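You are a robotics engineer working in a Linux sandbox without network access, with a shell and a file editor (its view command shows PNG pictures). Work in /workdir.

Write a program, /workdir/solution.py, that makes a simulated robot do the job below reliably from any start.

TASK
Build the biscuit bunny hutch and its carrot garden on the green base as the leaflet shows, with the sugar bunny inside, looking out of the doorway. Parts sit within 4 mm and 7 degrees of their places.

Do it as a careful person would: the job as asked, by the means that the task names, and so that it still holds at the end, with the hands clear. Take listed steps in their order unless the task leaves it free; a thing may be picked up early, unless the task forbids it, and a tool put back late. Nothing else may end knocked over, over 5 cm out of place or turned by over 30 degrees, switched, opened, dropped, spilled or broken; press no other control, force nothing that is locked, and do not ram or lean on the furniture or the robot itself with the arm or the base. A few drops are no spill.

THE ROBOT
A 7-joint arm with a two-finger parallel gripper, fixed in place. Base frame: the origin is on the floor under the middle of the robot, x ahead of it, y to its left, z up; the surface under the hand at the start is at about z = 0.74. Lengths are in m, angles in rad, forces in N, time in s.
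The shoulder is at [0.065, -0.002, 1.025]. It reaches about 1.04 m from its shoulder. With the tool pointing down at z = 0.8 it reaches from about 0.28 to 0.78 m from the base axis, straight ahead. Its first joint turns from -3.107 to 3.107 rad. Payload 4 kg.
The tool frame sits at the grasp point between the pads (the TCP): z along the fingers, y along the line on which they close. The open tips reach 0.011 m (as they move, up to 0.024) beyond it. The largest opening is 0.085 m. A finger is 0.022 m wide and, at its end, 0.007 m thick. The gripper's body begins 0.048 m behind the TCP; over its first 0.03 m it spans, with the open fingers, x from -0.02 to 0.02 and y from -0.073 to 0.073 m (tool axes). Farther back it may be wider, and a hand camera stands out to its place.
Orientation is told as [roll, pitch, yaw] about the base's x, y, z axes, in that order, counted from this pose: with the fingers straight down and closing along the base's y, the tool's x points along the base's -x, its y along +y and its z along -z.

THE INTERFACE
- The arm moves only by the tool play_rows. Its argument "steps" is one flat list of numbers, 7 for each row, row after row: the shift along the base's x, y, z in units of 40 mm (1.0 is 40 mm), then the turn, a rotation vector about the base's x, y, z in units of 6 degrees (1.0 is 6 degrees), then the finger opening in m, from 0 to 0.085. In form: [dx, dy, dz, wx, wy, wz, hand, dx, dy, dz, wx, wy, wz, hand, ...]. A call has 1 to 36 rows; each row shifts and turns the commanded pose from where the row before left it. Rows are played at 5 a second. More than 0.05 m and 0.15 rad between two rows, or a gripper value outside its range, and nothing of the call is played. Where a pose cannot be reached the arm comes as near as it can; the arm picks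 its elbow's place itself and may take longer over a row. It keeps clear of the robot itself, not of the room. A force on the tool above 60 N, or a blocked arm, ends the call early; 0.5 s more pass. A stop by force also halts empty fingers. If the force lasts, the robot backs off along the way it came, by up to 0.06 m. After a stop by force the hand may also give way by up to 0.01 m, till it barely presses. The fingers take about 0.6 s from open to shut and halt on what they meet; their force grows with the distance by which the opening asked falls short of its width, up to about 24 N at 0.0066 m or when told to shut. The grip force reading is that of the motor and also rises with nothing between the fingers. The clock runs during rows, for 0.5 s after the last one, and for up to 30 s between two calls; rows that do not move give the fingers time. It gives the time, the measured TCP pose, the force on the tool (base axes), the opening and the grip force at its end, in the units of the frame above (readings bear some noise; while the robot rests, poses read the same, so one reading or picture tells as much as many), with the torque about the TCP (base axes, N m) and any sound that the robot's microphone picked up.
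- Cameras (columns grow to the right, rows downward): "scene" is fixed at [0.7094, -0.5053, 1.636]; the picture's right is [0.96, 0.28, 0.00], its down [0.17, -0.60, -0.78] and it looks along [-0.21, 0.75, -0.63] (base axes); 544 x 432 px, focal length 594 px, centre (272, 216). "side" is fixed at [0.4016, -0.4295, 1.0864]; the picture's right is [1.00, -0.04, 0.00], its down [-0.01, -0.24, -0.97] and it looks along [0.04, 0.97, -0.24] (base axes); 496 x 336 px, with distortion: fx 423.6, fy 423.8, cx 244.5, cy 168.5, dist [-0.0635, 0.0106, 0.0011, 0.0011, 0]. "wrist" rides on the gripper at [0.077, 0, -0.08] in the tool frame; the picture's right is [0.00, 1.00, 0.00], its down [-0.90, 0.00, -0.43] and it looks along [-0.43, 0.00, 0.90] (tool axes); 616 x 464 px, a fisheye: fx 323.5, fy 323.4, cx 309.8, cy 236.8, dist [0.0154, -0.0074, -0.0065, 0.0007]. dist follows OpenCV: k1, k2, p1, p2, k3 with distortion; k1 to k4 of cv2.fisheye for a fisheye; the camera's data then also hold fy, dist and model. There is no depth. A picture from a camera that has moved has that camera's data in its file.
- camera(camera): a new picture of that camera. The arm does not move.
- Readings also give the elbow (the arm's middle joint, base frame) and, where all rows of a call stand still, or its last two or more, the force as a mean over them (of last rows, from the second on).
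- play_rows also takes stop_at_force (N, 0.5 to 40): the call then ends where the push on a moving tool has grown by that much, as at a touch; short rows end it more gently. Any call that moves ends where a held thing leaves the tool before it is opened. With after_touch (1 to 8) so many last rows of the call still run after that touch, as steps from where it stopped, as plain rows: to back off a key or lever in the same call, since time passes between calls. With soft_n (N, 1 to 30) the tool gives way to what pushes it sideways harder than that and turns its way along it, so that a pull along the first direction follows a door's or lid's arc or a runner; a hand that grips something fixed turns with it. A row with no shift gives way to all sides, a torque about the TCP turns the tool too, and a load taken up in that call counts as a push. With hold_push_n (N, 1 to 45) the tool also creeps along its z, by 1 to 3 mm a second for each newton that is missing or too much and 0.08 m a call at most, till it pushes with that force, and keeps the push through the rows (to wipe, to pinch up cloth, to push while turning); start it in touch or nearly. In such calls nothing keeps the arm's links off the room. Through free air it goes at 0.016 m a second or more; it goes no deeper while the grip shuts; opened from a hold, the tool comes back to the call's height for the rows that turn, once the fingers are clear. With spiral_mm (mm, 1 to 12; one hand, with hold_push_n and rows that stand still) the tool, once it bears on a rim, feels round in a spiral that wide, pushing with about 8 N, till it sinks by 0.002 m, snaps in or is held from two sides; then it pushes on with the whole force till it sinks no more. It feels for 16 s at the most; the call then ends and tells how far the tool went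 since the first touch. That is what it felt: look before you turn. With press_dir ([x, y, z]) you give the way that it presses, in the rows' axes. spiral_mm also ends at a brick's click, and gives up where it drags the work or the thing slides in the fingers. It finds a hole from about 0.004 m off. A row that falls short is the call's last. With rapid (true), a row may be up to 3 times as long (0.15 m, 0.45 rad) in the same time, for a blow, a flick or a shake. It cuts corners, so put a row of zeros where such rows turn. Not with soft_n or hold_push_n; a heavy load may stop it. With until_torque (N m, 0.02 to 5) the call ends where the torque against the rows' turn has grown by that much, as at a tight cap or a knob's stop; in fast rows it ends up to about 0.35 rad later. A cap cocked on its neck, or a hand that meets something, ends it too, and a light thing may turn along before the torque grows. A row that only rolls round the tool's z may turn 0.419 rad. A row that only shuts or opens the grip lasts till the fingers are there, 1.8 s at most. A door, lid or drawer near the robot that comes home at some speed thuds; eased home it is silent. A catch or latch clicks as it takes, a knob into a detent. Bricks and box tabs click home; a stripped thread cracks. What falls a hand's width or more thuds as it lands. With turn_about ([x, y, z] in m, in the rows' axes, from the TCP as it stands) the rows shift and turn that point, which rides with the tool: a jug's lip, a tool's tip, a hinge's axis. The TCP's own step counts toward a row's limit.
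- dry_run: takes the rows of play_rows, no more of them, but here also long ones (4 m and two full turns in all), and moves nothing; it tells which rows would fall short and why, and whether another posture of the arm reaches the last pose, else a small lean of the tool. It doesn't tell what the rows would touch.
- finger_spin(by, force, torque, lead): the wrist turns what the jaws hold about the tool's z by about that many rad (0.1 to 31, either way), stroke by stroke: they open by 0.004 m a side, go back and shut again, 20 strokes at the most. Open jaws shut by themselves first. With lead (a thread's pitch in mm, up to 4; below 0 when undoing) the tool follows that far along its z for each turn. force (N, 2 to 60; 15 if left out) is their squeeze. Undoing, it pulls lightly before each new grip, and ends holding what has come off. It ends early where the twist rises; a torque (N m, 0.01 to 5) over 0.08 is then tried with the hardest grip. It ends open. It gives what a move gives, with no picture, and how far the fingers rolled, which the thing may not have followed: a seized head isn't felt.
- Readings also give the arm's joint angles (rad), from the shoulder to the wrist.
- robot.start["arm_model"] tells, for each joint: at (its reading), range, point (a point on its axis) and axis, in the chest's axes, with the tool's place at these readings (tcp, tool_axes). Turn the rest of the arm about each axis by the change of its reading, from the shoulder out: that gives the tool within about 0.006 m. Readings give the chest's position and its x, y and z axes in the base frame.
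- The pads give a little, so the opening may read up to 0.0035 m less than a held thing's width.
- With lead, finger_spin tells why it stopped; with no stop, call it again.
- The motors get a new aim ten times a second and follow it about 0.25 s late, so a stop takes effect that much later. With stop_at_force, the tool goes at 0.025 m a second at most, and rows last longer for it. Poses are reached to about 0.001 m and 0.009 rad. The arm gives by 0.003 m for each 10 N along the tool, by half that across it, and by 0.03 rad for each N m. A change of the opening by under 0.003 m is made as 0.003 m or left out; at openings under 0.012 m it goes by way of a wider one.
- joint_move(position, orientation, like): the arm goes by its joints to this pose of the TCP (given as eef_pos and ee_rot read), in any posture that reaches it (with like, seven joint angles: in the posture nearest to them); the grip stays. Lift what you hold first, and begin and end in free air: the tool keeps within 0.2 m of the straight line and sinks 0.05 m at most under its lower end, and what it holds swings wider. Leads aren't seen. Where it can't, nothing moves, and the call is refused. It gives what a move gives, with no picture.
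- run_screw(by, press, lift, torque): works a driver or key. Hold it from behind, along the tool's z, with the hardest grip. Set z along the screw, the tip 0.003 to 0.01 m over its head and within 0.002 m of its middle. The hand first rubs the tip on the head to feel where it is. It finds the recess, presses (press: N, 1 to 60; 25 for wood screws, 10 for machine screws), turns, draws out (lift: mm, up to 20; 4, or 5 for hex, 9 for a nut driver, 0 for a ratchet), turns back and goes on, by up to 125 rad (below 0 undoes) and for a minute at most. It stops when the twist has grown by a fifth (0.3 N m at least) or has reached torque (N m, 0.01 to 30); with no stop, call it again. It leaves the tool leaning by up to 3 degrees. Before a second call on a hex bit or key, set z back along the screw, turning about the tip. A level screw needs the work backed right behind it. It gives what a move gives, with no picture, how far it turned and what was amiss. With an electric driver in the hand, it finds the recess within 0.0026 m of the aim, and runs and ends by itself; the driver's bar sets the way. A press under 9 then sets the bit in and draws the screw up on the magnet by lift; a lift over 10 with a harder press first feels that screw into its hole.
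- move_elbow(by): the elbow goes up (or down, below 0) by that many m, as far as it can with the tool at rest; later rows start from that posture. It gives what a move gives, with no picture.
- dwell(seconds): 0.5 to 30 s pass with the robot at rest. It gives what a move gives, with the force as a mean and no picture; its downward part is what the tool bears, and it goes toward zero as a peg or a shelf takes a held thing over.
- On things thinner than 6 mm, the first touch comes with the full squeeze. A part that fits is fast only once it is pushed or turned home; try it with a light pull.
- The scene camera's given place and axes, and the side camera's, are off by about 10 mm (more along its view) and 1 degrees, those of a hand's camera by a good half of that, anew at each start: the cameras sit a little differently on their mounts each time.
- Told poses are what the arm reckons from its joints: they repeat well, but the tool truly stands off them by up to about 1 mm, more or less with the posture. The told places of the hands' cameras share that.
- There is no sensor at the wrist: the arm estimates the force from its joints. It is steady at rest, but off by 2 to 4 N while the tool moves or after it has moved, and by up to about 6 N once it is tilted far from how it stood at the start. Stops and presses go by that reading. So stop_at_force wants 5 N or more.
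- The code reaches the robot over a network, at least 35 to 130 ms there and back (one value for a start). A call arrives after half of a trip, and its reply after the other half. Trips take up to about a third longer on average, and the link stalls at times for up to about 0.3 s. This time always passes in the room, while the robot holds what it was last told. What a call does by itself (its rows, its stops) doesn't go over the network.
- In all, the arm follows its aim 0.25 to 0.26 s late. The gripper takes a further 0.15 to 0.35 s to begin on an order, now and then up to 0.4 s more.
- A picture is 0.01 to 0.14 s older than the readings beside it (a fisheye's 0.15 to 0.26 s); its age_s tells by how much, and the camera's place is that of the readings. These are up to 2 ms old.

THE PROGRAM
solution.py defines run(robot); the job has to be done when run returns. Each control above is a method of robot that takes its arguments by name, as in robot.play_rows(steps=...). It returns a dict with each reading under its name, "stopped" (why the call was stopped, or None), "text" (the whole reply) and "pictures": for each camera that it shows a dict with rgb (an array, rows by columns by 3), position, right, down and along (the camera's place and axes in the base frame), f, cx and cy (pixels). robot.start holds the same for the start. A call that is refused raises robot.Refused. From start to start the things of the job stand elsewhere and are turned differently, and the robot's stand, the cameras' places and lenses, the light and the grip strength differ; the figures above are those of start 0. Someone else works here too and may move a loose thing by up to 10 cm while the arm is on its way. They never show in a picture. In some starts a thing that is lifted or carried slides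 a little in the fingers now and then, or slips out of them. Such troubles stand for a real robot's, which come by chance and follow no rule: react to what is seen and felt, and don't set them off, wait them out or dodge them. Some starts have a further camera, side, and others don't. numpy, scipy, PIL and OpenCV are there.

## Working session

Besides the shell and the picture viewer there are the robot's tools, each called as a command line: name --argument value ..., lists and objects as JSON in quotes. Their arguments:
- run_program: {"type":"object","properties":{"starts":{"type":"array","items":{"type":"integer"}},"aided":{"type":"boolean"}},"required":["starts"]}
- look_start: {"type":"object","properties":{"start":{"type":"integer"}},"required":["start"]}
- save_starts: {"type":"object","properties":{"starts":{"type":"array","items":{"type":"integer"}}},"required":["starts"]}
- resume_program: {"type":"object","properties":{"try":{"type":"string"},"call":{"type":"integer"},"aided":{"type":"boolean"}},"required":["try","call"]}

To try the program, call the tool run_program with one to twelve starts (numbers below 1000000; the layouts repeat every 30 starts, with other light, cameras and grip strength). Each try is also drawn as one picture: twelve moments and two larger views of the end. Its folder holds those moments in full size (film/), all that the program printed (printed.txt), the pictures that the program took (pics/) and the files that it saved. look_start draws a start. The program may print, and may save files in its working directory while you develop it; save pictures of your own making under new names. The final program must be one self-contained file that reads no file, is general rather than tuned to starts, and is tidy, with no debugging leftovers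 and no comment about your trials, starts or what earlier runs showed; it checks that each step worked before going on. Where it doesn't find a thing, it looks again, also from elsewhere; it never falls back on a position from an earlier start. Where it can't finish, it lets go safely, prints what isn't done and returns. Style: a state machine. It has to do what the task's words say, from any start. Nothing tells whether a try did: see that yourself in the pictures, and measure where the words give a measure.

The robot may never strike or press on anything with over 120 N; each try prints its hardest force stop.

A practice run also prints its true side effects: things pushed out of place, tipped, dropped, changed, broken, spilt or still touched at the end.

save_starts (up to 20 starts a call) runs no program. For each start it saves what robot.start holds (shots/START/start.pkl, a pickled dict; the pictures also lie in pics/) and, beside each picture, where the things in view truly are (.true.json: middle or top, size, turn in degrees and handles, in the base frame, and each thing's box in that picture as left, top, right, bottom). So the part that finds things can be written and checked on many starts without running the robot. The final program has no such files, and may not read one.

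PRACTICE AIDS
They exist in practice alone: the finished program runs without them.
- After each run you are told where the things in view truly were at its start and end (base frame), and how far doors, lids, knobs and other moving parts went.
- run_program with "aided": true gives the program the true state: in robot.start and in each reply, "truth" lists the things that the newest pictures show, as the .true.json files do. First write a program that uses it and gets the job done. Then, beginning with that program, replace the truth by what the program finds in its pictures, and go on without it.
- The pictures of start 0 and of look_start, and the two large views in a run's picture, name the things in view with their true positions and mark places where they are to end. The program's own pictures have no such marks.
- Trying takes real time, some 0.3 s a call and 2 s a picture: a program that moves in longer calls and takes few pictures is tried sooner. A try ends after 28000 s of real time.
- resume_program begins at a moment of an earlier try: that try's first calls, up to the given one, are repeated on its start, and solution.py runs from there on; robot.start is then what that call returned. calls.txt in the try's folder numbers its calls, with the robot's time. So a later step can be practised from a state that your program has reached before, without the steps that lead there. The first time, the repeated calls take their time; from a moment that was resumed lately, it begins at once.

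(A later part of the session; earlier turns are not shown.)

```bash
cd /workdir && cat src/e_parts.py src/f_arm.py
```

```text
# ---------------------------------------------------------------------------------------------
# Finding things: cues that many views agree on, then the fit of a shape
# ---------------------------------------------------------------------------------------------

HUES = ("biscuit", "orange", "yellow", "pink", "leaf", "white", "wood")
CUES = HUES + ("rings", "sugar")
FINE, COARSE = 1.25 * MM, 4 * MM
LOOSE = (4, 4, 4, 12, 12, 12) * MM_DEG


def smooth(image, width):
    return cv2.GaussianBlur(image, (0, 0), width / FINE)


def ring_cue(rgb):
    """Thin dark lines across pale wafer."""
    closed = cv2.morphologyEx(rgb, cv2.MORPH_CLOSE, np.ones((5, 5)))
    dip = 1 - rgb.mean(-1) / (closed.mean(-1) + 1e-3)
    return np.minimum(6 * smooth(np.clip(4 * dip - 0.6, 0, 1) * likeness(closed, "wafer"), 3.5 * MM), 1)


def sugar_cue(rgb):
    """White that is shaded on a small scale, as a figure is and a tray is not."""
    white = smooth(likeness(rgb, "white"), 1 * MM)
    inside = np.clip(2 * cv2.erode(white, np.ones((3, 3))) - 0.6, 0, 1)

    def mean(image, width):
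        return smooth(image * inside, width) / (smooth(inside, width) + 1e-3)

    light = np.log(rgb.mean(-1) + 0.1)
    return np.minimum(12 * mean(np.abs(mean(light, 1.2 * MM) - mean(light, 6 * MM)), 3 * MM), 1) * white


class Volume:
    """A grid over the table that holds, for each cue, the share of the views that show it there."""

    def __init__(self, frame, low, high, views):
        level, margin = 15 * MM, 0.05
        self.plan = Plan(frame, low, high, COARSE)
        fine = Plan(frame, np.subtract(low, margin), np.add(high, margin), FINE)
        rows, columns = self.plan.cells.shape[:2]
        total = np.zeros((len(CUES) + 1, 30, rows, columns), np.float32)
        for view in views:
            rgb, seen = fine.lay(view, level)
            cues = [smooth(likeness(rgb, hue), 1.5 * MM) for hue in HUES] + [ring_cue(rgb), sugar_cue(rgb), 1]
            images = [(cue * seen).astype(np.float32) for cue in cues]
            eye = carry(inverse(frame), view.eye)
            for layer in range(total.shape[1]):
                scale = (eye[2] - level) / max(eye[2] - layer * COARSE, 1e-3)
                warp = np.c_[np.eye(2) * COARSE * scale, eye[:2] + (self.plan.low - eye[:2]) * scale - fine.low] / FINE
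                for sums, image in zip(total, images):
                    sums[layer] += cv2.warpAffine(image, warp, (columns, rows),
                                                  flags=cv2.INTER_LINEAR | cv2.WARP_INVERSE_MAP)
        self.cues = dict(zip(CUES, total[:-1] / np.maximum(total[-1] + 0.5, 2.5)))

    def scores(self, signs, T):
        """For each cell, how well a thing's signs are met when it has pose T from that cell."""
        product = 1.0
        for cue, points, allowance in signs:
            layers, pad = self.cues[cue], 60
            rows, columns = layers.shape[1:]
            total = np.zeros((rows + 2 * pad, columns + 2 * pad), np.float32)
            for x, y, z in np.round(carry(T, points) / COARSE).astype(int):
                total[pad - y:pad - y + rows, pad - x:pad - x + columns] += layers[np.clip(z, 0, len(layers) - 1)]
            product = product * (total[pad:-pad, pad:-pad] / len(points) + allowance) / (1 + allowance)
        return product

    def candidates(self, kind, known):
        """The poses at which the cues speak for a kind of thing, with their scores, the likeliest first."""
        cells = self.plan.cells
        ground = np.zeros(cells.shape[:2])
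        for shape, T in known:
            if shape.flat:
                ground[lies_within(carry(self.plan.frame, np.dstack([cells, ground + MM])), [(shape, T)])] = shape.high[2]
        found = []
        for rests in kind.rests:
            footprint = np.ptp(carry(rests[0], kind.shape.corners), axis=0)[:2].max()
            poses, scores = [], []
            for level in np.unique(ground):
                borne = ndimage.maximum_filter(ground == level, int(footprint / 2 / COARSE))
                for T in (shift(z=level) @ rest for rest in rests):
                    if carry(T, kind.shape.corners)[:, 2].min() > -MM and (level == 0 or not kind.shape.flat):
                        poses.append(T)
                        scores.append(self.scores(kind.signs, T) * borne)
            if poses:
                best, which = np.max(scores, 0), np.argmax(scores, 0)
                for y, x in np.argwhere((best == ndimage.maximum_filter(best, 5)) & (best > kind.faintest)):
                    found.append((best[y, x], self.plan.frame @ shift(*cells[y, x]) @ poses[which[y, x]]))
        found.sort(key=lambda entry: -entry[0])
        return [(score, T) for score, T in found if not lies_within(carry(T, kind.shape.middle), known)]


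def core(shape, colour, most=40):
    """Points spread through a shape's solids of one colour."""
    grid = np.stack(np.meshgrid(*(np.arange(np.ceil(a / MM), b / MM) * MM for a, b in zip(shape.low, shape.high))), -1)
    points = grid.reshape(-1, 3)
    depth = np.min([solid.distance(points) for solid in shape.solids if solid.colour == colour], 0)
    points = points[depth < max(0.6 * depth.min(), -2.5 * MM)]
    chosen = [points[0]]
    gaps = np.inf
    while len(chosen) < most:
        gaps = np.minimum(gaps, np.linalg.norm(points - chosen[-1], axis=1))
        if gaps.max() < COARSE:
            break
        chosen.append(points[gaps.argmax()])
    return np.array(chosen)


def resting(shape, lean, yaws, sunk=0):
    """A leaned shape's poses about a point of the ground, at these yaws, sunk in by so many mm."""
    leaned = turn(x=lean * DEG) @ shift(z=-shape.middle[2])
    lift = -carry(leaned, shape.corners)[:, 2].min() - sunk * MM
    return [shift(z=lift) @ turn(z=yaw * DEG) @ leaned for yaw in yaws]


class Kind:
    """A kind of thing and how it is recognised.

    signs: cues, each with the points (mm) that should show it and how far it may be missing
    rests: leans (degrees), each with the yaws at which the thing may rest so, and how deep in a slot
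    play: how far (mm, degrees) the thing may be off such a rest, along and about its own axes
    faintest, least: the lowest score of its signs, and the lowest agreement of its outline
    """

    def __init__(self, name, shape, count, signs, rests, play, faintest=0.2, least=0.2, grip=None):
        self.name, self.shape, self.count, self.grip = name, shape, count, grip
        self.faintest, self.least = faintest, least
        self.signs = [(cue, core(shape, cue) if points is None else np.multiply(points, MM), allowance)
                      for cue, points, allowance in signs]
        self.rests = [resting(shape, *rest) for rest in rests]
        self.play = np.multiply(play, MM_DEG)

    def centre(self, T):
        return carry(T, self.shape.middle)

    def refine(self, T, views, others, play=None):
        """The best fitting pose near T, and the agreement of the views with it."""
        views = views_of(self.centre(T), views)
        if play is None:
            play = self.play if tilt(T) < 5 * DEG else np.maximum(self.play, LOOSE)
        fitted = fit(self.shape, T, views, play, others, (8, 5, 3, 2))
        better = self.second_guess(T, fitted, views, others)
        if better is not fitted:
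            fitted = fit(self.shape, better, views, play / 2, others, (3, 2, 2))
        return fitted, agreement(self.shape, fitted, views, others)[0]

    def second_guess(self, start, fitted, views, others):
        """A better start, for kinds whose outline can mislead a fit."""
        return fitted


class RollKind(Kind):
    def second_guess(self, start, fitted, views, others):
        """The rings repeat, so a fit may be off by one."""
        return max([fitted, fitted @ shift(z=-12 * MM), fitted @ shift(z=12 * MM)],
                   key=lambda T: agreement(self.shape, T, views, others))


class BunnyKind(Kind):
    def second_guess(self, start, fitted, views, others):
        """The outline is nearly round; the face tells the way that the bunny looks."""
        steps = np.arange(-4.5, 4.6, 1.5) * MM
        moves = np.array([shift(x, y) @ turn(z=yaw * DEG) for x in steps for y in steps for yaw in range(0, 360, 10)])
        poses = np.vstack([start @ moves, fitted @ moves])
        scores = face_evidence(poses, views)
        return poses[scores.argmax()] if scores.max() > 0.5 else fitted


def face_evidence(poses, views):
    """For each pose, how much the views show the bunny's pink ears and dark eyes where they should."""
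    def shown(view, points, normal):
        pixels = view.project(np.einsum("nij,kj->nki", poses[:, :3, :3], np.multiply(points, MM)) + poses[:, None, :3, 3])
        facing = (unit(view.eye - poses[:, :3, 3]) * (poses[:, :3, :3] @ unit(normal))).sum(1)
        return view.sample(pixels), np.clip(2 * facing - 0.2, 0, 1) * view.sample(pixels[:, 0], view.unblocked)

    total = np.zeros(len(poses))
    for view, x in itertools.product(views, (-4.3, 4.3)):
        rgb, weight = shown(view, [(x, -2.2, 39.5), (x, -2.2, 43), (x, -2.2, 46.5), (0, -12.2, 29)], (0, -1, 0.15))
        ear = likeness(rgb, "rose").mean(1)
        around = carry(turn(-0.3, 0, x / 9), [(0, 0, 0), (2.8, 0.4, 0), (-2.8, 0.4, 0), (0, 0.4, 2.8), (0, 0.4, -2.8)])
        rgb, sideways = shown(view, around + (x, -10.8, 32.1), (x / 9, -0.85, 0.3))
        light, fur = rgb.mean(-1), likeness(rgb[:, 1:], "white").mean(1)
        eye = np.clip(4 * (1 - light[:, 0] / (np.sort(light[:, 1:], 1)[:, 1] + 1e-3)), 0, 1)
        total += weight * (ear * fur - 0.15) + sideways * (eye * fur - 0.2) / 2
    return total


def views_of(point, views, most=7):
    """The nearest of the views that show a point."""
    views = [view for view in views if view.sample(view.project(point[None]), view.unblocked)[0] > 0.5]
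    return sorted(views, key=lambda view: length(view.eye - point))[:most]


def lies_within(points, things):
    """Whether points are in the box around one of the things."""
    margin = np.array([4, 4, 0]) * MM
    return np.any([(np.abs(carry(inverse(T), points) - shape.middle) < (shape.high - shape.low) / 2 + margin).all(-1)
                   for shape, T in things], 0)


def recognise(volume, kind, count, views, known, crowd=()):
    """The poses of up to so many things of a kind, apart from the things known and clear of a crowd."""
    free = ((score, T) for score, T in volume.candidates(kind, known) if clearance([(kind.shape, T)], crowd, MM) > 0)
    fits = [(score, *kind.refine(T, views, known)) for score, T in itertools.islice(free, 3 * count + 2)]
    fits.sort(key=lambda entry: -entry[0] / 2 - entry[2])
    recognise.log = [(round(a, 2), T, round(s, 2)) for s, T, a in fits]  #DEV
    found = []
    for _, T, share in fits:
        if share > kind.least and not lies_within(kind.centre(T), known + found):
            found.append((kind.shape, T))
    return [T for _, T in found[:count]]


# ---------------------------------------------------------------------------------------------
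# The arm
# ---------------------------------------------------------------------------------------------

SHOULDER = np.array([0.06, 0.0, 1.025])
UPPER_ARM, FOREARM, HAND = 0.4208, 0.3143, 0.3095
NEAREST, FARTHEST = 0.33, 0.729
DOWN = pose(np.diag([-1.0, 1.0, -1.0]))
CAMERA = shift(0.077, 0, -0.08) @ turn(y=-25.4 * DEG) @ turn(z=90 * DEG)


def wrist_of(T):
    return T[:3, 3] - HAND * T[:3, 2]


def posture(T):
    """With the elbow up: the wrist's distance from the shoulder, its bend and its roll."""
    to, axis = wrist_of(T) - SHOULDER, T[:3, 2]
    span, hinge = length(to), unit([-to[1], to[0], 0])
    dip = np.arccos(np.clip((span ** 2 + FOREARM ** 2 - UPPER_ARM ** 2) / (2 * span * FOREARM), -1, 1))
    forearm = carry(turn(*hinge * dip), to / span)
    joint = np.cross(forearm, axis)
    side = 1.0 if joint @ hinge >= 0 else -1.0
    x, y = side * joint @ T[:3, :2]
    return span, side * np.arctan2(length(joint), forearm @ axis), np.arctan2(x, -y)


def reachable(T):
    span, bend, roll = posture(T)
    return NEAREST - 0.01 < span < FARTHEST + 0.002 and abs(bend) < 2.0 and abs(roll) < 2.85


def within_reach(T, pivot=None):
    """T, leaned about a point (its own origin if none) by as little as brings it within reach."""
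    pivot = T[:3, 3] if pivot is None else pivot
    hand, arm = wrist_of(T) - pivot, SHOULDER - pivot
    a, b, span = length(hand), length(arm), length(hand - arm)
    angles = [np.arccos(np.clip((a * a + b * b - s * s) / (2 * a * b), -1, 1))
              for s in (span, np.clip(span, NEAREST, FARTHEST))]
    return turned_about(T, pivot, unit(np.cross(hand, arm)) * (angles[0] - angles[1]))


def leaned(T, pivot):
    """T, leaned sideways about a point till it is just within reach; None if that takes too much."""
    axis = unit(np.cross(T[:3, 1], UP))
    for angle in sorted(np.arange(-10, 10.1, 0.25) * DEG, key=abs):
        leaning = turned_about(T, pivot, axis * angle)
        if length(wrist_of(leaning) - SHOULDER) <= FARTHEST:
            return leaning
    return None


def raised(T, height):
    return shift(z=height) @ T


def looking_at(point, ray, bearing, distance):
    """The tool pose, turned toward a bearing, whose camera sees a point along a ray."""
    T = turn(z=bearing) @ DOWN
    T = turn(*rotation_vector(T @ CAMERA @ upright_on(ray @ (T @ CAMERA)[:3, :3]) @ inverse(T @ CAMERA))) @ T
    T[:3, 3] = point - carry(T @ CAMERA, (0, 0, distance))
    return within_reach(T, point)


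def ray_toward(bearing, slant):
    """The direction that is slanted from straight down toward a bearing."""
    return np.array([np.sin(slant) * np.cos(bearing), np.sin(slant) * np.sin(bearing), -np.cos(slant)])


def line(A, B, stride, swing=0.12):
    """Poses from A (left out) straight to B, at most a stride and a swing apart."""
    travel, spin = B[:3, 3] - A[:3, 3], rotation_vector(B @ inverse(A))
    n = max(1, int(np.ceil(max(length(travel) / stride, length(spin) / swing))))
    return [pose((turn(*spin * i / n) @ A)[:3, :3], A[:3, 3] + travel * i / n) for i in range(1, n + 1)]


def sweep_to(A, B, roll, stride=0.035):
    """Poses from A to B that turn the wrist, now at this roll, the way that its range allows."""
    leans, yaws, bearings = [], [], []
    for T in (A, B):
        lean = upright_on(-T[:3, 2])
        leans.append(rotation_vector(lean))
        yaws.append(heading(inverse(lean) @ T @ DOWN))
        bearings.append(np.arctan2(*(wrist_of(T) - SHOULDER)[1::-1]))
    wanted = posture(B)[2] - roll + wrap(bearings[1] - bearings[0])
    spin = wanted + wrap(yaws[1] - yaws[0] - wanted)
    travel = B[:3, 3] - A[:3, 3]
    n = max(1, int(np.ceil(max(length(travel) / stride, (abs(spin) + length(leans[1] - leans[0])) / 0.13))))
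    return [shift(*A[:3, 3] + travel * s) @ turn(*leans[0] + (leans[1] - leans[0]) * s)
            @ turn(z=yaws[0] + spin * s) @ DOWN for s in np.arange(1, n + 1) / n]


class Interrupted(Exception):
    """A move ended early."""


class Arm:
    """The robot's controls in terms of tool poses."""

    def __init__(self, robot):
        self.robot = robot
        self.read(robot.start)
        self.opening = min(self.gap, WIDE_OPEN)

    def read(self, reply):
        self.T = pose(Rotation.from_euler("xyz", reply["ee_rot"]).as_matrix(), reply["eef_pos"]) @ DOWN
        self.gap, self.grip = reply["finger_gap"], reply["grip_force"]
        self.roll = reply["joint angles"][6]

    def rows(self, poses):
        rows, last = [], self.T
        for goal in poses:
            for T in line(last, goal, 0.045, 0.145):
                rows.append([*(T[:3, 3] - last[:3, 3]) / 0.04, *rotation_vector(T @ inverse(last)) / (6 * DEG),
                             self.opening])
                last = T
        return np.array(rows)

    def play(self, poses, **options):
        """Goes through the poses; tells why it stopped early, if it did."""
        rows = self.rows(poses)
        for i in range(0, len(rows), 36):
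            reply = self.robot.play_rows(steps=rows[i:i + 36].ravel().tolist(), **options)
            self.read(reply)
            if reply["stopped"]:
                return reply["stopped"]
        return None

    def follow(self, poses):
        """Goes through the poses and comes to rest at the last."""
        stopped = self.play([*poses, poses[-1]])
        if stopped or not self.is_at(poses[-1], 6 * MM, 3 * DEG):
            raise Interrupted(stopped or "the arm fell short")

    def is_at(self, T, distance, angle):
        miss = offset(self.T, T)
        return length(miss[:3]) < distance and length(miss[3:]) < angle

    def settle(self, T):
        """Goes straight to a pose nearby, as exactly as the arm can."""
        for _ in range(3):
            if not self.is_at(T, 0.35 * MM, 0.25 * DEG):
                self.follow(line(self.T, T, 15 * MM))

    def feel(self, poses, force):
        """Goes slowly through the poses; tells whether a touch ended the move."""
        return bool(self.play(poses, stop_at_force=force))

    def set_opening(self, opening):
        self.opening = float(np.clip(opening, 0, WIDE_OPEN))
        self.play([self.T] * 4)

    def picture(self, white=None, mount=pose()):
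        view = View(self.robot.camera(camera="wrist")["pictures"]["wrist"], white, self.T, self.gap)
        view.T = view.told @ mount
        return view
```

```bash
cd /workdir && cat src/g_kit.py src/h_planner.py
```

```text
# ---------------------------------------------------------------------------------------------
# The parts, how they are held, and where the leaflet puts them
# ---------------------------------------------------------------------------------------------

class Grip:
    """How a part is held (mm, degrees).

    The pads close on a point of the part's z axis, from any of the spins about that axis and with
    the fingers at any of the pitches. Their tips reach beyond that point by one of the depths.
    The opening asked lies under the part's width by the squeeze: brittle parts get little.
    Twins are the turns after which the part looks the same.
    """

    def __init__(self, height, width, squeeze, depths, pitches, spins, twins):
        self.point, self.width, self.squeeze = np.array([0, 0, height * MM]), width * MM, squeeze * MM
        self.depths, self.pitches, self.spins, self.twins = depths, pitches, spins, twins

    def grasps(self):
        """Tool poses in the part's frame, each with a cost."""
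        for (spin, cost), pitch, depth in itertools.product(self.spins, self.pitches, self.depths):
            cost += abs(abs(pitch) - self.pitches[0]) / 120 + (self.depths[0] - depth) / 15
            yield cost, (shift(*self.point) @ turn(z=spin * DEG) @ turn(y=pitch * DEG) @ DOWN
                         @ shift(z=depth * MM - tip_reach(self.width)))


HALF, ROUND = range(0, 180, 10), range(0, 360, 15)
LEVEL, SLOTTED = (8, 8, 0.5, 0.2, 0.2, 3), (6, 6, 1, 8, 1, 8)
PITCHES = (0, -10, 10, -20, 20, -30, 30, -40, 40, -50, 50)
BOTH_SIDES = ((0, 0), (180, 0))
HALF_TURNS = [pose(), turn(z=np.pi)]
ALL_TURNS = [turn(z=spin * DEG) for spin in ROUND]


def panel_kind(name, shape, count, height, depth, width):
    return Kind(name, shape, count, [(shape.colours[0], None, 0)], [(0, HALF, 10)], SLOTTED, 0.3, 0.28,
                Grip(height, width, 4, (depth, depth - 3), PITCHES, BOTH_SIDES, HALF_TURNS))


DOORWAY_GABLES = panel_kind("doorway gable", DOORWAY_GABLE, 1, 80, 10, 6.5)
WINDOW_GABLES = panel_kind("window gable", WINDOW_GABLE, 1, 80, 10, 6.5)
WALLS = panel_kind("biscuit wall", WALL, 2, 50, 10, 6.5)
FENCES = panel_kind("sugar fence", FENCE, 3, 27, 7, 7)
ROOFS = Kind("biscuit roof", ROOF, 2, [("pink", None, 0), ("leaf", [(0, 0, 15)], 0.5)], [(0, HALF)],
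             (6, 6, 5, 8, 8, 8), 0.3, 0.13,
             Grip(15, 14.7, 3, (6, 4, 2), PITCHES[:5], [(spin, (spin % 90 > 0) / 5) for spin in ROUND], HALF_TURNS))
ROLLS = RollKind("wafer roll", ROLL, 1, [("rings", [(0, 0, z) for z in range(-40, 41, 5)], 0)],
                 [(90, range(0, 180, 6))], (6, 6, 6, 8, 8, 1), 0.15, 0.25,
                 Grip(0, 12.4, 2.6, (3, 2), (90, 80, 100, 70, 110), [(0, 0)],
                      [spin @ flip for spin in ALL_TURNS for flip in (pose(), turn(x=np.pi))]))
CARROTS = Kind("marzipan carrot", CARROT, 4, [("orange", None, 0), ("leaf", [(0, 0, 42)], 0.5)],
               [(0, [0]), (88, ROUND), (60, ROUND)], (5, 5, 3, 1, 1, 0.1), 0.1, 0.28,
               Grip(28, 14.8, 3, (6, 3, 0, -2), PITCHES, [(0, 0)], ALL_TURNS))
BUNNIES = BunnyKind("sugar bunny", BUNNY, 1, [("sugar", core(BUNNY, "white") / MM, 0)],
                    [(0, [0]), (90, ROUND), (65, ROUND)], (6, 6, 2, 1, 1, 15), 0.3, 0.13,
                    Grip(11, 26.3, 3, (3.5, 2), PITCHES,
                         [(spin, np.cos(spin * DEG) ** 4 + (spin > 180) / 4) for spin in ROUND], [pose()]))
PART_KINDS = [DOORWAY_GABLES, WINDOW_GABLES, WALLS, FENCES, ROOFS, ROLLS, CARROTS, BUNNIES]


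def along(outline, height, spacing=15):
    """Points along an open outline at one height."""
    return [(*point, height) for a, b in zip(outline, outline[1:])
            for point in np.linspace(a, b, int(length(np.subtract(b, a)) / spacing) + 1, endpoint=False)]


def rack_kind(name, width, depth, height):
    shape = Shape([Solid(slab(rounded(width, depth, 4), 0, height), "white")], spacing=5 * MM, flat=True)
    inner, outer = (rectangle(0, 0, width + more, depth + more) for more in (-10, 16))
    signs = [("white", along(inner + inner[:1], height), 0), ("wood", along(outer + outer[:1], height), 0.2)]
    return Kind(name, shape, 1, signs, [(0, range(0, 180, 3))], LEVEL)


FIXTURE_KINDS = [
    Kind("leaflet", LEAFLET, 1, [("white", along([(-204, 4), (204, 4)], 7), 0),
                                 ("wood", along([(-222, 40), (-222, -9), (222, -9), (222, 40)], 0), 0)],
         [(0, range(-12, 13, 2))], LEVEL),
    rack_kind("wall rack", 126, 200, 14), rack_kind("fence rack", 110, 210, 14), rack_kind("tray", 270, 104, 5),
    Kind("bottle", BOTTLE, 4, [("sugar", lathe([(12, 68), (0, 88)], 8), 0), ("wood", lathe([(26, 72)], 12), 0.3)],
         [(0, [0])], LEVEL, least=0.17)]


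class Part:
    """A part that has been found, and the place that it has been put in, if any."""

    def __init__(self, kind, T):
        self.kind, self.T, self.place = kind, T, None

    @property
    def thing(self):
        return self.kind.shape, self.T

    @property
    def centre(self):
        return self.kind.centre(self.T)


class Place:
    """Where a part belongs in the base's frame, and how deep (mm) it sits there; 0 if it lies on the hutch."""

    def __init__(self, name, kind, position, depth, rotation=pose()):
        self.name, self.kind, self.depth = name, kind, depth * MM
        self.T = shift(*np.multiply(position, MM)) @ rotation


ACROSS = turn(z=90 * DEG)
STEPS = [
    [Place("the bunny", BUNNIES, (-60, -5, 10), 6)],
    [Place("the window gable", WINDOW_GABLES, (-60, 37, 4), 12)],
    [Place("a side wall", WALLS, (x, 0, 4), 12, ACROSS) for x in (-99, -21)],
    [Place("the doorway gable", DOORWAY_GABLES, (-60, -37, 4), 12)],
    [Place("a roof", ROOFS, (-60 + 24.4 * side, 0, 85.3), 0, turn(y=side * SLOPE)) for side in (-1, 1)],
    [Place("the wafer roll", ROLLS, (-60, 0, 108.3), 0, turn(x=90 * DEG) @ ACROSS)],
    [Place("a carrot", CARROTS, (x, y, 4), 12) for x in (40, 80) for y in (19, -19)],
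    [Place("a fence", FENCES, (62, 50, 4), 12), Place("a fence", FENCES, (112, 0, 4), 12, ACROSS),
     Place("a fence", FENCES, (62, -50, 4), 12)],
]
PLACES = [place for step in STEPS for place in step]


def block(xs, ys, zs, flat=False):
    return Shape([Solid(box(xs, ys, zs), "wood")], spacing=0.1, flat=flat)


WORK_AREA = (-0.44, -0.28), (0.56, 0.25)
TABLE_TOP = block((-600, 800), (-400, 400), (-100, 0), flat=True)
OUT_OF_BOUNDS = [(block((-700, -455), (-400, 400), (0, 800)), pose()), (block((-600, 800), (255, 500), (0, 800)), pose()),
                 (LEAFLET, shift(0.65, 0.075))]
UNSEEN = [(block((-400, 600), (-260, 250), (0, 100)), pose()), (LEAFLET, shift(-0.05, 0.08)), (LEAFLET, shift(0.07, 0.08))]


class Scene:
    """What is known of the table: the base, the things around it, and the parts."""

    def __init__(self, base):
        self.base, self.fixtures, self.parts = base, [], []

    def things(self, without=None):
        return [(BASE, self.base), *self.fixtures] + [part.thing for part in self.parts if part is not without]

    def on_base(self, things):
        return [(shape, self.base @ T) for shape, T in things]

    def obstacles(self, without=None):
        """All that the hand keeps clear of; before the first survey, all room that things may take up."""
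        unseen = [] if self.fixtures else UNSEEN
        return self.things(without) + self.on_base([(TABLE_TOP, pose()), *OUT_OF_BOUNDS, *unseen])

    def part_at(self, place):
        return next((part for part in self.parts if part.place is place), None)

    def goal(self, place):
        """The pose for a place. What lies on the hutch goes by where the gables stand in their slots."""
        gables = [self.part_at(step[0]) for step in (STEPS[1], STEPS[3])]
        if place.depth or None in gables:
            return self.base @ place.T
        back, front = (carry(inverse(self.base @ gable.place.T) @ gable.T, (0, 0, 0.07))[0] for gable in gables)
        ridge = (-60 * MM, 0, 0)
        return self.base @ shift((back + front) / 2) @ turned_about(place.T, ridge, UP * (front - back) / (74 * MM))

    def error(self, part, place):
        """How far a part's middle is from a place, and by how much it is turned from it."""
        goal, twins = self.base @ place.T, part.kind.grip.twins
        angle = min(length(offset(goal @ twin, part.T)[3:]) for twin in twins)
        if len(twins) > 2:
            angle = min(tilt(inverse(goal @ twin) @ part.T) for twin in twins)
        return length(part.centre - part.kind.centre(goal)), angle


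# ---------------------------------------------------------------------------------------------
# Planning: grasps, ways and points of view
# ---------------------------------------------------------------------------------------------

APPROACH_ROOM, RELEASE_ROOM = 14 * MM, 8 * MM


def strain(T):
    """A cost for how awkwardly the arm holds a pose."""
    span, bend, roll = posture(T)
    slant = np.pi - tilt(T)
    return (slant / 2 + slant ** 2 + 2 * max(0, abs(roll) - 2.4) + 4 * max(0, 0.25 - abs(bend))
            + 15 * max(0, span - 0.715, 0.35 - span))


class Stance:
    """How the hand stands at a part that has pose T, if it can.

    held: the tool while it holds the part. At the end of the arm's reach it leans about the part's foot.
    loose: the tool with the part free between the fingers; it leans about the finger tips instead.
    clear: the tool drawn back till the tips are past the part.
    """

    def __init__(self, kind, T, grasp, cost=0.0):
        self.kind, self.T, self.grasp, self.cost = kind, T, grasp, np.inf
        self.held = self.loose = ideal = T @ grasp
        if ideal[2, 2] > -0.5:
            return
        tips = carry(ideal, (0, 0, tip_reach(kind.grip.width)))
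        if not reachable(ideal):
            self.held, self.loose = leaned(ideal, T[:3, 3]), leaned(ideal, tips)
            if self.held is None or self.loose is None or not reachable(self.held):
                return
        back = ((tips - carry(T, kind.shape.corners)) @ ideal[:3, 2]).max() + 15 * MM
        self.clear = within_reach(self.loose @ shift(z=-np.clip(back, 45 * MM, 65 * MM)))
        self.lean = length(offset(ideal, self.held)[3:])
        if reachable(self.clear):
            self.cost = cost + strain(self.held) + 9 * self.lean

    def lifted(self, height):
        """The tool with the part raised straight up."""
        return within_reach(raised(self.held, height), self.T[:3, 3] + height * UP)

    def crowding(self, opening, obstacles):
        """A cost for how near the hand comes to other things; inf if it would touch one."""
        poses = [self.loose, *line(self.loose, self.clear, 25 * MM), self.lifted(20 * MM)]
        ground, others = ([thing for thing in obstacles if thing[0].flat == flat] for flat in (True, False))
        cost = 0.0
        for shape, things, least, ample in ((fingers(opening), ground, 0.7 * MM, 3 * MM),
                                            (fingers(opening), others, 0.7 * MM, 8 * MM),
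                                            (WRIST, obstacles + [(self.kind.shape, self.T)], 6 * MM, 20 * MM)):
            gap = clearance([(shape, T) for T in poses], things, ample)
            if gap < least:
                return np.inf
            cost += (1 - gap / ample) ** 2
        return cost


def best_stance(stances, openings, obstacles, limit=np.inf):
    """The cheapest of the stances, with the opening that it takes; None if none is under the limit."""
    best = None
    for stance in sorted(stances, key=lambda stance: stance.cost):
        for rank, opening in enumerate(openings):
            cost = stance.cost + rank / 3
            if cost < limit:
                cost += stance.crowding(opening, obstacles)
                if cost < limit:
                    best, limit, stance.opening, stance.total = stance, cost, opening, cost
    return best


def pick_stance(scene, part, grasp, limit=np.inf):
    kind, T = part.kind, part.T
    if len(kind.grip.twins) > 2 and tilt(T) > 10 * DEG:
        T = T @ turn(z=np.arctan2(T[2, 1], T[2, 0]))
    openings = [kind.grip.width + room for room in (APPROACH_ROOM, RELEASE_ROOM)]
    return best_stance([Stance(kind, T @ twin, grasp) for twin in kind.grip.twins], openings, scene.obstacles(part), limit)


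def put_stance(scene, part, place, grasp, limit=np.inf):
    """Where the fingers need the room, a round part is let go a little high. The bunny may be
    set down looking the wrong way, to be turned with a second grasp."""
    kind, goal = part.kind, scene.goal(place)
    drops = (0, 2, 4) if kind in (BUNNIES, CARROTS) else (0,)
    turns = [(0, twin) for twin in kind.grip.twins] + [(4, spin) for spin in ALL_TURNS[1:] if kind is BUNNIES]
    stances = [Stance(kind, raised(goal, drop * MM) @ twin, grasp, cost + drop / 5) for drop in drops for cost, twin in turns]
    return best_stance(stances, [kind.grip.width + RELEASE_ROOM], scene.obstacles(part), limit)


def plan_transfer(scene, part, place):
    """The stances in which a part is best picked up and put in a place; None if there are none."""
    best, limit = None, np.inf
    hand = fingers(part.kind.grip.width + RELEASE_ROOM)
    for cost, grasp in sorted(part.kind.grip.grasps(), key=lambda entry: entry[0]):
        if cost < limit and clearance([(hand, grasp)], [(part.kind.shape, pose())], 2 * MM) > 1.2 * MM:
            pick = pick_stance(scene, part, grasp, limit - cost)
            put = pick and put_stance(scene, part, place, grasp, limit - cost - pick.total)
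            if put:
                best, limit = (pick, put), cost + pick.total + put.total
    return best


def plan_way(start, roll, goal, shapes, obstacles):
    """Poses from start to goal along which the shapes (each with its pose on the tool) keep clear."""
    def gap(poses):
        return clearance([(shape, T @ mount) for T in poses for shape, mount in shapes], obstacles, 0.02)

    ample = min(0.018, gap([start]) - MM, gap([goal]) - MM)
    top, best = max(start[2, 3], goal[2, 3]), (0.0, None)
    for rise, inward in itertools.product((0, 0.03, 0.06, 0.1, 0.15, 0.2), (0, 0.07)):
        A, B = (within_reach(shift(*-inward * unit([*T[:2, 3], 0]) + UP * (top + rise - T[2, 3])) @ T) for T in (start, goal))
        up, down = line(start, A, 0.025), line(B, goal, 0.025)
        across = [within_reach(T) for T in sweep_to(A, B, roll)]
        way = up + across + down
        if all(abs(posture(T)[1]) < 2.05 for T in way):
            halves = [line(P, Q, 0.015, 0.07) for P, Q in zip(way, way[1:])]
            room = min(gap(across) - 0.018, gap(itertools.chain(*halves)) - ample)
            if room >= 0:
                return way
            best = max(best, (gap(itertools.chain(*halves)), way), key=lambda entry: entry[0])
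    return best[1]


def plan_view(scene, point, bearing, roll):
    """A tool pose that sees a point closely, looking toward about this bearing; None if there is none."""
    options = []
    for turned, slant, distance, facing in itertools.product((0, -25, 25), (40, 25), (0.17, 0.22, 0.28), range(0, 360, 30)):
        T = looking_at(point, ray_toward(bearing + turned * DEG, slant * DEG), bearing + facing * DEG, distance)
        if reachable(T):
            cost = strain(T) + abs(posture(T)[2] - roll) / 6 + abs(turned) / 60 + (40 - slant) / 40 + 6 * distance
            options.append((cost, T))
    obstacles = scene.obstacles()
    return next((T for _, T in sorted(options, key=lambda option: option[0])
                 if clearance([(fingers(WIDE_OPEN), T), (WRIST, T)], obstacles, 0.02) > 0.018
                 and not hidden((T @ CAMERA)[:3, 3], point[None], scene.fixtures).any()), None)
```

```bash
cd /workdir && cat dev/dv.py dev/wrap.py dev/t30.py dev/t24.py dev/x6.py; ls dev runs | head -120
```

```text
import glob,pickle,sys,time,json
for _f in sorted(glob.glob('/workdir/src/[a-y]_*.py')): exec(compile(open(_f).read(),_f,'exec'))
from PIL import Image,ImageDraw
np.set_printoptions(linewidth=200,precision=2,suppress=True)
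def loadlog(run,tags=None):
    L=pickle.load(open(f'/workdir/runs/{run}/log.pkl','rb'))
    w=np.median([View(l['pic']).white for l in L[:13] if l['cam']=='wrist'],0)
    V=[]
    for l in L:
        v=View(l['pic'],w,pose(l['R'],l['p']),l['gap']) if l['cam']=='wrist' else View(l['pic']); v.tag=l['tag']; v.truth=l['truth']; v.rgb=l['pic']['rgb']; V.append(v)
    return V
def tpose(t,z=None):
    return shift(t['centre'][0],t['centre'][1],t['foot_top_z'][0] if z is None else z)@turn(z=t['yaw']*DEG)
def draw(view,items,others=(),sc=4,pad=14,size=None,gain=1.0,meas=True,full=False):
    O=[Outline(s,T,view,others) for s,T in items]
    allp=np.vstack([view.project(carry(T,s.corners)) for s,T in items])
    lo=np.maximum(allp.min(0)-pad,0).astype(int); hi=np.minimum(allp.max(0)+pad,view.size).astype(int)
    if full or (hi<=lo+4).any(): lo=np.array([0,0]);hi=view.size
    if size: sc=size/max(hi-lo)
    im=Image.fromarray(np.clip(view.image*210*gain,0,255).astype(np.uint8)).crop((*lo,*hi)).resize(tuple(((hi-lo)*sc).astype(int)),Image.BICUBIC); d=ImageDraw.Draw(im)
    for o in O:
        if not len(o.span): continue
        uv=(view.project(o.points)-lo+0.5)*sc; m,s=o.measure(2)
        for (x,y),mm,ss in zip(uv,m,s):
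            d.rectangle([x-.8,y-.8,x+.8,y+.8],fill=(0,255,255) if (ss>0.3 and abs(mm)<1.3) or not meas else (0,0,255))
    return im
def tile(ims,f,cols=3):
    w=max(i.size[0] for i in ims);h=max(i.size[1] for i in ims);W=Image.new('RGB',(w*cols,h*((len(ims)+cols-1)//cols)))
    for j,im in enumerate(ims): W.paste(im,((j%cols)*w,(j//cols)*h))
    W.save('/workdir/view/'+f)
def calibrated(run,n=13):
    V=loadlog(run); t=[t for t in V[0].truth if t['name']=='garden base'][0]; T,M=calibrate(tpose(t),V[:n])
    for v in V[n:]:
        if v.tool is not None: v.T=v.told@M
    return V,T,M
def rect(view,T,xr,yr,res=0.12,grid=10,y=0,gain=1.0,plane='xz'):
    xs=np.arange(xr[0],xr[1],res); ys=np.arange(yr[1],yr[0],-res); X,Y=np.meshgrid(xs,ys)
    P=np.stack([X,0*X+y,Y] if plane=='xz' else [X,Y,0*X+y],-1)*MM; uv=view.project(carry(T,P)).astype(np.float32)
    im=cv2.remap(view.rgb,uv[...,0],uv[...,1],cv2.INTER_CUBIC); im=Image.fromarray(np.clip(im*1.5*gain,0,255).astype(np.uint8)); d=ImageDraw.Draw(im)
    for x in np.arange(np.ceil(xr[0]/grid),xr[1]/grid)*grid:
        d.text(((x-xr[0])/res-6,0),'%d'%x,fill=(255,255,0))
        for y in np.arange(np.ceil(yr[0]/grid),yr[1]/grid)*grid:
            a,b=(x-xr[0])/res,(yr[1]-y)/res; d.line([a-2,b,a+2,b],fill=(0,255,255)); d.line([a,b-2,a,b+2],fill=(0,255,255))
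    for y in np.arange(np.ceil(yr[0]/grid),yr[1]/grid)*grid: d.text((0,(yr[1]-y)/res-5),'%d'%y,fill=(255,255,0))
    return im
def tf(V,name):
    out=[]
    for v in V:
        for t in (v.truth or []):
            if t['name']==name and not any(t['centre']==u['centre'] for u in out): out.append(t)
    return out
SC=np.array([MM,MM,MM,DEG,DEG,DEG])
def rundir(run):
    return run if run.startswith('/') else sorted(glob.glob(f'/workdir/runs/*{run}'))[-1]
def tool_of(r): return pose(Rotation.from_euler("xyz", r["ee_rot"]).as_matrix(), r["eef_pos"]) @ DOWN
def loadcalls(run):
    d=rundir(run); L=pickle.load(open(d+'/calls.pkl','rb')); out=[]; last=L['start']; n=0
    for name,kw,r in L['calls']:
        if not isinstance(r,dict): continue
        if 'eef_pos' in r: last=r
        if name=='camera':
            for c,p in r['pictures'].items(): out.append((c,p,tool_of(last),last['finger_gap'],r.get('truth')))
    files={c:sorted(glob.glob(d+f'/pics/*_{c}.png'))[1:] for c in ('wrist','scene','side')}
    res=[]
    for c,p,tool,gap,truth in out:
        f=files[c].pop(0); res.append(dict(cam=c,pic=p,file=f,tool=tool,gap=gap,truth=truth,n=int(f.split('/')[-1].split('_')[0])))
    return L,res
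def mkview(l,white=None):
    p=dict(l['pic']); p['rgb']=np.array(Image.open(l['file']).convert('RGB'))
    v=View(p,white,l['tool'],l['gap']) if l['cam']=='wrist' else View(p)
    v.truth=l['truth']; v.rgb=p['rgb']; v.n=l['n']; return v
def survey(run,n=12):
    L,P=loadcalls(run); P=[p for p in P if p['cam']=='wrist'][:n]
    w=np.median([mkview(p).white for p in P],0); V=[mkview(p,w) for p in P]
    truth=L['start']['truth']; t=[t for t in truth if t['name']=='garden base'][0]
    B,M=calibrate(tpose(t),V); return V,B,M,truth
SHAPES={'garden base':BASE,'window gable':WINDOW_GABLE,'doorway gable':DOORWAY_GABLE,'biscuit wall':WALL,'sugar fence':FENCE,'marzipan carrot':CARROT,'biscuit roof':ROOF,'wafer roll':ROLL,'sugar bunny':BUNNY}
def truth_pose(t):
    if t['name']=='wafer roll': return shift(*t['centre'])@turn(z=t['yaw']*DEG)@turn(x=90*DEG)
    return tpose(t)
def anysurvey(run):
    import os
    if os.path.exists(rundir(run)+'/calls.pkl'): return survey(run)
    V,B,M=calibrated(rundir(run).split('/')[-1]); return V[:13],B,M,V[0].truth
RUNS=['start%d'%i for i in range(100,110)]
OLD=['008_start0','008_start7','008_start9','008_start13','009_start5','009_start14']


import pickle as _pickle, time as _time, traceback as _tb
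_run = run
_LOG = open("dev.txt", "w")
def _note(*a):
    _LOG.write(" ".join(str(x) for x in a) + "\n"); _LOG.flush()
class _Proxy:
    def __init__(s, robot):
        s.robot, s.start, s.Refused, s.calls = robot, robot.start, robot.Refused, []
    def __getattr__(s, name):
        def call(**kw):
            try: reply = getattr(s.robot, name)(**kw)
            except s.robot.Refused as e:
                s.calls.append((name, kw, e.args)); _note("REFUSED", name, e); raise
            slim = dict(reply); slim["pictures"] = {c: {k: v for k, v in p.items() if k != "rgb"} for c, p in (reply.get("pictures") or {}).items()}
            s.calls.append((name, kw, slim))
            if name != "dry_run" and (reply.get("stopped") or "sound" in reply.get("text", "") or "heard" in reply.get("text", "")):
                _note("  call", len(s.calls), name, "STOP", reply["text"].split("\n")[-1][:150] if not reply.get("stopped") else reply["stopped"][:110])
            return reply
        return call
def run(robot):
    global PROXY
    PROXY = _Proxy(robot)
    try: _run(PROXY)
    except Exception:
        _note(_tb.format_exc()); raise
    finally:
        _pickle.dump(dict(start=robot.start, calls=PROXY.calls), open("calls.pkl", "wb"))
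exec(open('/workdir/dev/dv.py').read())
sys.path.insert(0,'/workdir'); from tools_truth import truth as TR
KD={k.name:k for k in PART_KINDS}
def truth_scene(i):
    tr=TR(i); B=tpose([t for t in tr if t['name']=='garden base'][0]); sc=Scene(B)
    for t in tr:
        if t['name'] in KD:
            T=truth_pose(t); k=KD[t['name']]
            if t['tilt']>20:
                T=shift(*t['centre'])@turn(z=(t['yaw'])*DEG)@turn(x=t['tilt']*DEG)@shift(*-k.shape.middle)
            sc.parts.append(Part(k,T))
    g=[p for p in sc.parts if p.kind is WINDOW_GABLES][0].T; f=[p for p in sc.parts if p.kind is FENCES][0].T
    sc.fixtures=[(LEAFLET,B@shift(.01,.09)),(FIXTURE_KINDS[1].shape,g@shift(0,-.075,-.004)),(FIXTURE_KINDS[2].shape,f@shift(0,-.083,-.004)),(FIXTURE_KINDS[3].shape,B@shift(0,-.148,0))]+[(BOTTLE,B@shift(u,v)) for u,v in((.443,.026),(.443,-.093))]
    return sc
if __name__=='__main__':
  for i in map(int,sys.argv[1:]) if sys.argv[1:] else range(30):
    sc=truth_scene(i); s='%2d '%i; t0=time.time()
    for pl in PLACES:
        p=[p for p in sc.parts if p.kind is pl.kind and not p.place][0]; r=plan_transfer(sc,p,pl)
        if r is None: s+='%s:NONE '%pl.kind.name[-4:]
        else:
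            a,b=r; s+='%s:%.1f'%(pl.kind.name[-4:],a.total+b.total)+''.join('%s%d'%(c,x/DEG+.5) for c,x in(('t',np.pi-tilt(a.held)),('l',a.lean),('L',b.lean)) if x>.5*DEG)+' ' if a.total+b.total>1.6 or a.lean or b.lean else ''
        p.T=sc.goal(pl); p.place=pl
    print(s,'%.0fs'%(time.time()-t0),flush=True)
exec(open('/workdir/dev/dv.py').read())
for run in (sys.argv[1:] or RUNS+OLD):
    V,B,M,truth=anysurvey(run); V=[v for v in V if v.tool is not None]
    t0=time.time(); vol=Volume(B,(-.44,-.28),(.56,.26),V); s=run[-8:]+' '; known=[(BASE,B)]
    for k,n in FIXTURES+KINDS:
        t1=time.time(); F=recognise(vol,k,n,V,known); known+=[(k.shape,T) for T in F]
        ts=[t for t in truth if t['name']==k.name]
        if not ts: s+='%d'%len(F); continue
        s+=' '+k.name.split()[-1][:3]
        for t in ts:
            d=[length(carry(T,k.shape.middle)-t['centre']) for T in F]
            if not d or min(d)>.01: s+=' MISS'; continue
            T=F[np.argmin(d)]; a=[a for a,P in recognise.log if P is T][0]
            s+=' %d:%.0f'%(a*100,min(d)/MM)
            if k.shape is BUNNY: s+='y%d t%d'%(wrap(heading(T)-t['yaw']*DEG)/DEG,tilt(T)/DEG-t['tilt'])
        f=[a for a,T in recognise.log if min(length(carry(T,k.shape.middle)-t['centre']) for t in ts)>.025]
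        if f: s+=' f%d'%(f[0]*100)
    print(s,'%.0fs'%(time.time()-t0),flush=True)

SURVEY = [(-160, -70, 0, 0, 330), (-20, 0, 0, -15, 200), (300, -70, 0, 0, 330), (320, -40, -90, -10, 330), (120, -150, -90, -5, 330), (30, 0, -90, -25, 220),
          (-200, -120, -90, -10, 330), (-230, -70, -180, 0, 330), (0, 0, -180, 10, 220), (0, -100, -180, 0, 330), (270, -70, -180, 0, 330)]
def run(robot):
    arm = Arm(robot)
    def go(T):
        way = [within_reach(P) for P in sweep_to(arm.T, T, arm.roll, 0.04)]
        arm.follow(way); _note((offset(T, arm.T) / MM).round(1)[:3], np.round(posture(T), 2), arm.roll)
    score, B = spot_base(View(robot.start["pictures"]["scene"]), np.array([0.4, 0.1]), 0.75, 0.005)
    go(looking_at(carry(B, (0.04, -0.06, 0.016)), heading(B), 0, 0.33))
    view = arm.picture()
    score, B = spot_base(view, B[:3, 3], 0.25, 0.003); _note(score)
    for u, v, bearing, lean, distance in SURVEY:
        go(looking_at(carry(B, (u * MM, v * MM, 0.016)), heading(B) + bearing * DEG, lean * DEG, distance * MM)); arm.picture()
dev:
cal007.pkl
camlib.py
col.pkl
dv.py
lay.py
models.py
rect.py
sheet.py
t1.py
t10.py
t11.py
t12.py
t13.py
t14.py
t15.py
t16.py
t17.py
t18.py
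t19.py
t2.py
t20.py
t21.py
t22.py
t23.py
t24.py
t25.py
t26.py
t27.py
t28.py
t3.py
t30.py
t4.py
t5.py
t6.py
t7.py
t8.py
t9.py
wrap.py
x1.py
x2.py
x3.py
x4.py
x5.py
x6.py
xlib.py

runs:
003_start2
004_start2
005_start2
006_start3
007_start3
008_start0
008_start13
008_start7
008_start9
009_start14
009_start5
010_start22
010_start5
011_start100
011_start101
011_start102
011_start103
011_start104
011_start105
011_start106
011_start107
011_start108
011_start109
```

View /workdir/start0/pics/000_scene.png

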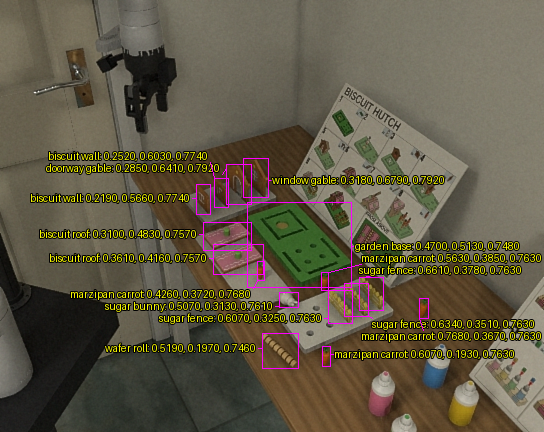

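```bash
cd /workdir && cat dev/lay.py tools_truth.py; python dev/lay.py | cut -c1-330 | head -64
```

```text
import sys; sys.path.insert(0,'/workdir')
from tools_truth import truth
import numpy as np
for i in range(30):
    T=truth(i); b=[t for t in T if t['name']=='garden base'][0]; c=np.array(b['centre'][:2]); y=np.radians(b['yaw']); R=np.array([[np.cos(y),np.sin(y)],[-np.sin(y),np.cos(y)]])
    s='%2d b(%.2f,%.2f,%d) '%(i,*c,b['yaw'])
    for n,k in [('window gable','G'),('sugar fence','F'),('biscuit roof','R'),('wafer roll','W'),('sugar bunny','B'),('marzipan carrot','C')]:
        ts=[t for t in T if t['name']==n]
        if k=='F': ts=ts[:1]
        for t in ts:
            u,v=R@(np.array(t['centre'][:2])-c)*1000
            s+='%s(%d,%d%s%s) '%(k,u,v,'' if k=='C' else ',%d'%((t['yaw']-b['yaw']+180)%360-180),' t%d'%t['tilt'] if t['tilt']>2 else '')
    print(s)
import json,glob,pickle
def truth(i):
    th=[]
    for f in sorted(glob.glob(f'shots/{i}/pics/*.true.json')):
        for t in json.load(open(f))['things']:
            if not any(t['name']==u['name'] and t['centre']==u['centre'] for u in th): th.append(t)
    return th
 0 b(0.47,0.51,-45) G(-224,9,4) F(230,39,0) R(-91,-134,-176) R(-8,-145,2) W(258,-188,-78) B(167,-115,94 t63) C(156,-24) C(313,107) C(68,-130) C(323,-129) 
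 1 b(0.40,0.58,-45) G(-268,24,7) F(236,50,-5) R(-107,-192,-82) R(-15,-149,0) W(74,-227,104) B(-248,-188,163) C(237,-206) C(88,-111) C(349,24) C(350,-52) 
 2 b(0.47,0.51,-45) G(-224,24,-8) F(248,53,-3) R(-99,-150,0) R(-14,-149,0) W(243,-197,138) B(108,-197,12) C(115,-109) C(302,-87) C(161,-148) C(324,79 t90) 
 3 b(0.40,0.51,-45) G(-215,-9,-4) F(229,38,0) R(-94,-150,0) R(25,-132,121) W(167,-194,77 t4) B(275,-202,21) C(370,0) C(318,74) C(91,-229) C(151,19) 
 4 b(0.51,0.48,-45) G(-238,12,-9) F(229,40,0) R(-104,-135,-2) R(-19,-138,-2) W(20,-226,-99) B(168,-202,116) C(300,113) C(159,-70) C(33,-154) C(376,45) 
 5 b(0.38,0.52,-45) G(-251,2,-2) F(231,35,5) R(-80,-137,0) R(4,-137,0) W(70,-137,0) B(220,-195,-154) C(350,-129) C(335,65) C(287,169) C(149,-218) 
 6 b(0.47,0.50,-40) G(-237,57,-12) F(220,26,-5) R(-125,-133,-5) R(-40,-176,-28) W(64,-220,58 t8) B(-232,-177,68) C(173,-211) C(278,-22) C(63,-136) C(299,-108) 
 7 b(0.42,0.49,-46) G(-239,2,-6) F(271,25,0) R(-72,-162,2) R(12,-159,2) W(89,-171,3) B(202,-118,-61 t73) C(374,-39) C(401,-4) C(378,-83) C(208,-67) 
 8 b(0.55,0.23,-90) G(-243,23,4) F(230,39,0) R(-107,-150,28) R(-13,-163,1) W(-231,-182,-87) B(302,153,15) C(69,-157) C(337,-46) C(149,-61) C(225,-190) 
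 9 b(0.43,0.55,-45) G(-233,12,-10) F(232,23,-5) R(-115,-135,-9) R(-4,-188,147) W(162,-217,122) B(122,-119,21) C(77,-79 t58) C(246,-210) C(325,-82) C(255,168) 
10 b(0.45,0.46,-48) G(-269,4,16) F(222,43,1) R(-110,-153,3) R(-25,-149,3) W(42,-145,3) B(176,-213,-65) C(109,-144) C(319,-183) C(31,-229) C(165,-170) 
11 b(0.35,0.56,-48) G(-214,-47,-21) F(236,58,3) R(-88,-171,169) R(12,-145,3) W(80,-142,3) B(369,-87,-81) C(188,-167) C(302,-173) C(329,51) C(226,-148) 
12 b(0.45,0.53,-45) G(-219,0,0) F(252,40,0) R(-74,-166,4) R(10,-160,4) W(98,-182,15) B(151,-120,110) C(155,-63) C(310,-171) C(302,114) C(379,-10) 
13 b(0.40,0.51,-45) G(-249,34,3) F(229,38,0) R(-158,-203,98 t4) R(-14,-150,0) W(-118,-114,-57) B(173,-195,-147) C(161,-55) C(331,-142) C(219,-197) C(337,80) 
14 b(0.43,0.48,-45) G(-237,-12,1) F(207,44,3) R(-113,-172,19) R(-15,-149,0) W(84,-123,178) B(171,-197,-70) C(113,-217) C(250,-209) C(363,15) C(321,40) 
15 b(0.39,0.44,-46) G(-262,32,3) F(239,52,1) R(-102,-146,3) R(-17,-141,3) W(363,-144,104) B(43,-183,-126) C(337,-4) C(166,-183) C(160,-66) C(277,-198) 
16 b(0.54,0.51,-46) G(-286,-22,24) F(219,31,1) R(-106,-146,2) R(-21,-143,2) W(-51,-222,-85) B(112,-222,-132) C(238,-203) C(388,-110) C(283,87) C(331,-3) 
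17 b(0.47,0.51,-45) G(-260,24,2) F(232,33,28) R(-43,-212,-90 t8) R(25,-114,80) W(118,-188,84) B(-259,-191,-135) C(29,-213) C(101,-98) C(46,-182) C(272,-207) 
18 b(0.36,0.55,-43) G(-271,-1,21) F(235,36,-2) R(-101,-142,-2) R(-16,-145,-2) W(51,-147,-2) B(281,-193,84) C(320,-14) C(93,-231) C(285,91) C(163,-11) 
19 b(0.36,0.62,-45) G(-234,-50,0) F(230,39,0) R(-98,-141,-1) R(-14,-142,-1) W(105,-94,83) B(72,-137,166) C(354,-31) C(41,-226) C(179,-209) C(255,-202) 
20 b(0.69,0.18,-90) G(-306,-23,33) F(225,46,-5) R(-108,-149,1) R(-23,-147,1) W(47,-181,24) B(48,-105,-122) C(352,-51) C(-26,-230) C(247,-219) C(330,-174) 
21 b(0.44,0.46,-49) G(-238,27,2) F(210,57,4) R(-97,-164,5) R(-13,-155,5) W(-190,-208,-121) B(232,-190,17) C(134,-177) C(327,107) C(270,-182) C(152,-89 t60) 
22 b(0.43,0.48,-48) G(-217,-4,-17) F(229,27,5) R(-91,-153,3) R(-6,-149,3) W(61,-145,3) B(145,-189,-127) C(347,-87) C(257,205) C(199,-204) C(372,11) 
23 b(0.46,0.52,-46) G(-248,13,-8) F(252,59,-1) R(-127,-183,175) R(-10,-155,-4) W(57,-160,-4) B(115,-193,-64) C(161,-33) C(155,55) C(338,-136) C(288,-138) 
24 b(0.42,0.47,-46) G(-251,24,-8) F(218,42,1) R(-105,-194,80 t8) R(-8,-138,1) W(102,-164,59) B(347,-42,-172) C(251,-200) C(263,184) C(335,-119) C(291,93) 
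25 b(0.42,0.49,-43) G(-223,22,-5) F(269,6,-3) R(-103,-152,-5) R(-18,-159,-5) W(72,-185,85) B(103,-126,-175) C(403,-70) C(205,-47) C(289,69) C(155,1) 
26 b(0.48,0.50,-49) G(-240,8,-25) F(215,40,3) R(-238,-223,-81) R(3,-164,96) W(-111,-186,-179) B(364,-7,130) C(348,-132) C(338,-78) C(90,-168) C(172,-184) 
27 b(0.35,0.55,-48) G(-261,-18,3) F(237,62,3) R(-82,-145,3) R(2,-140,3) W(186,-186,-112 t4) B(98,-165,142) C(331,-76) C(281,154) C(309,-172) C(101,-215) 
28 b(0.31,0.59,-43) G(-260,29,7) F(239,0,-5) R(-85,-135,-2) R(0,-138,-2) W(66,-140,-2) B(399,-111,-47) C(114,-121) C(70,-218) C(317,-114) C(374,7) 
29 b(0.39,0.52,-45) G(-214,-13,-39) F(243,36,0) R(-86,-152,0) R(-1,-152,0) W(-186,-220,101) B(228,-208,73) C(63,-90) C(246,108) C(161,-127) C(336,84) 
```

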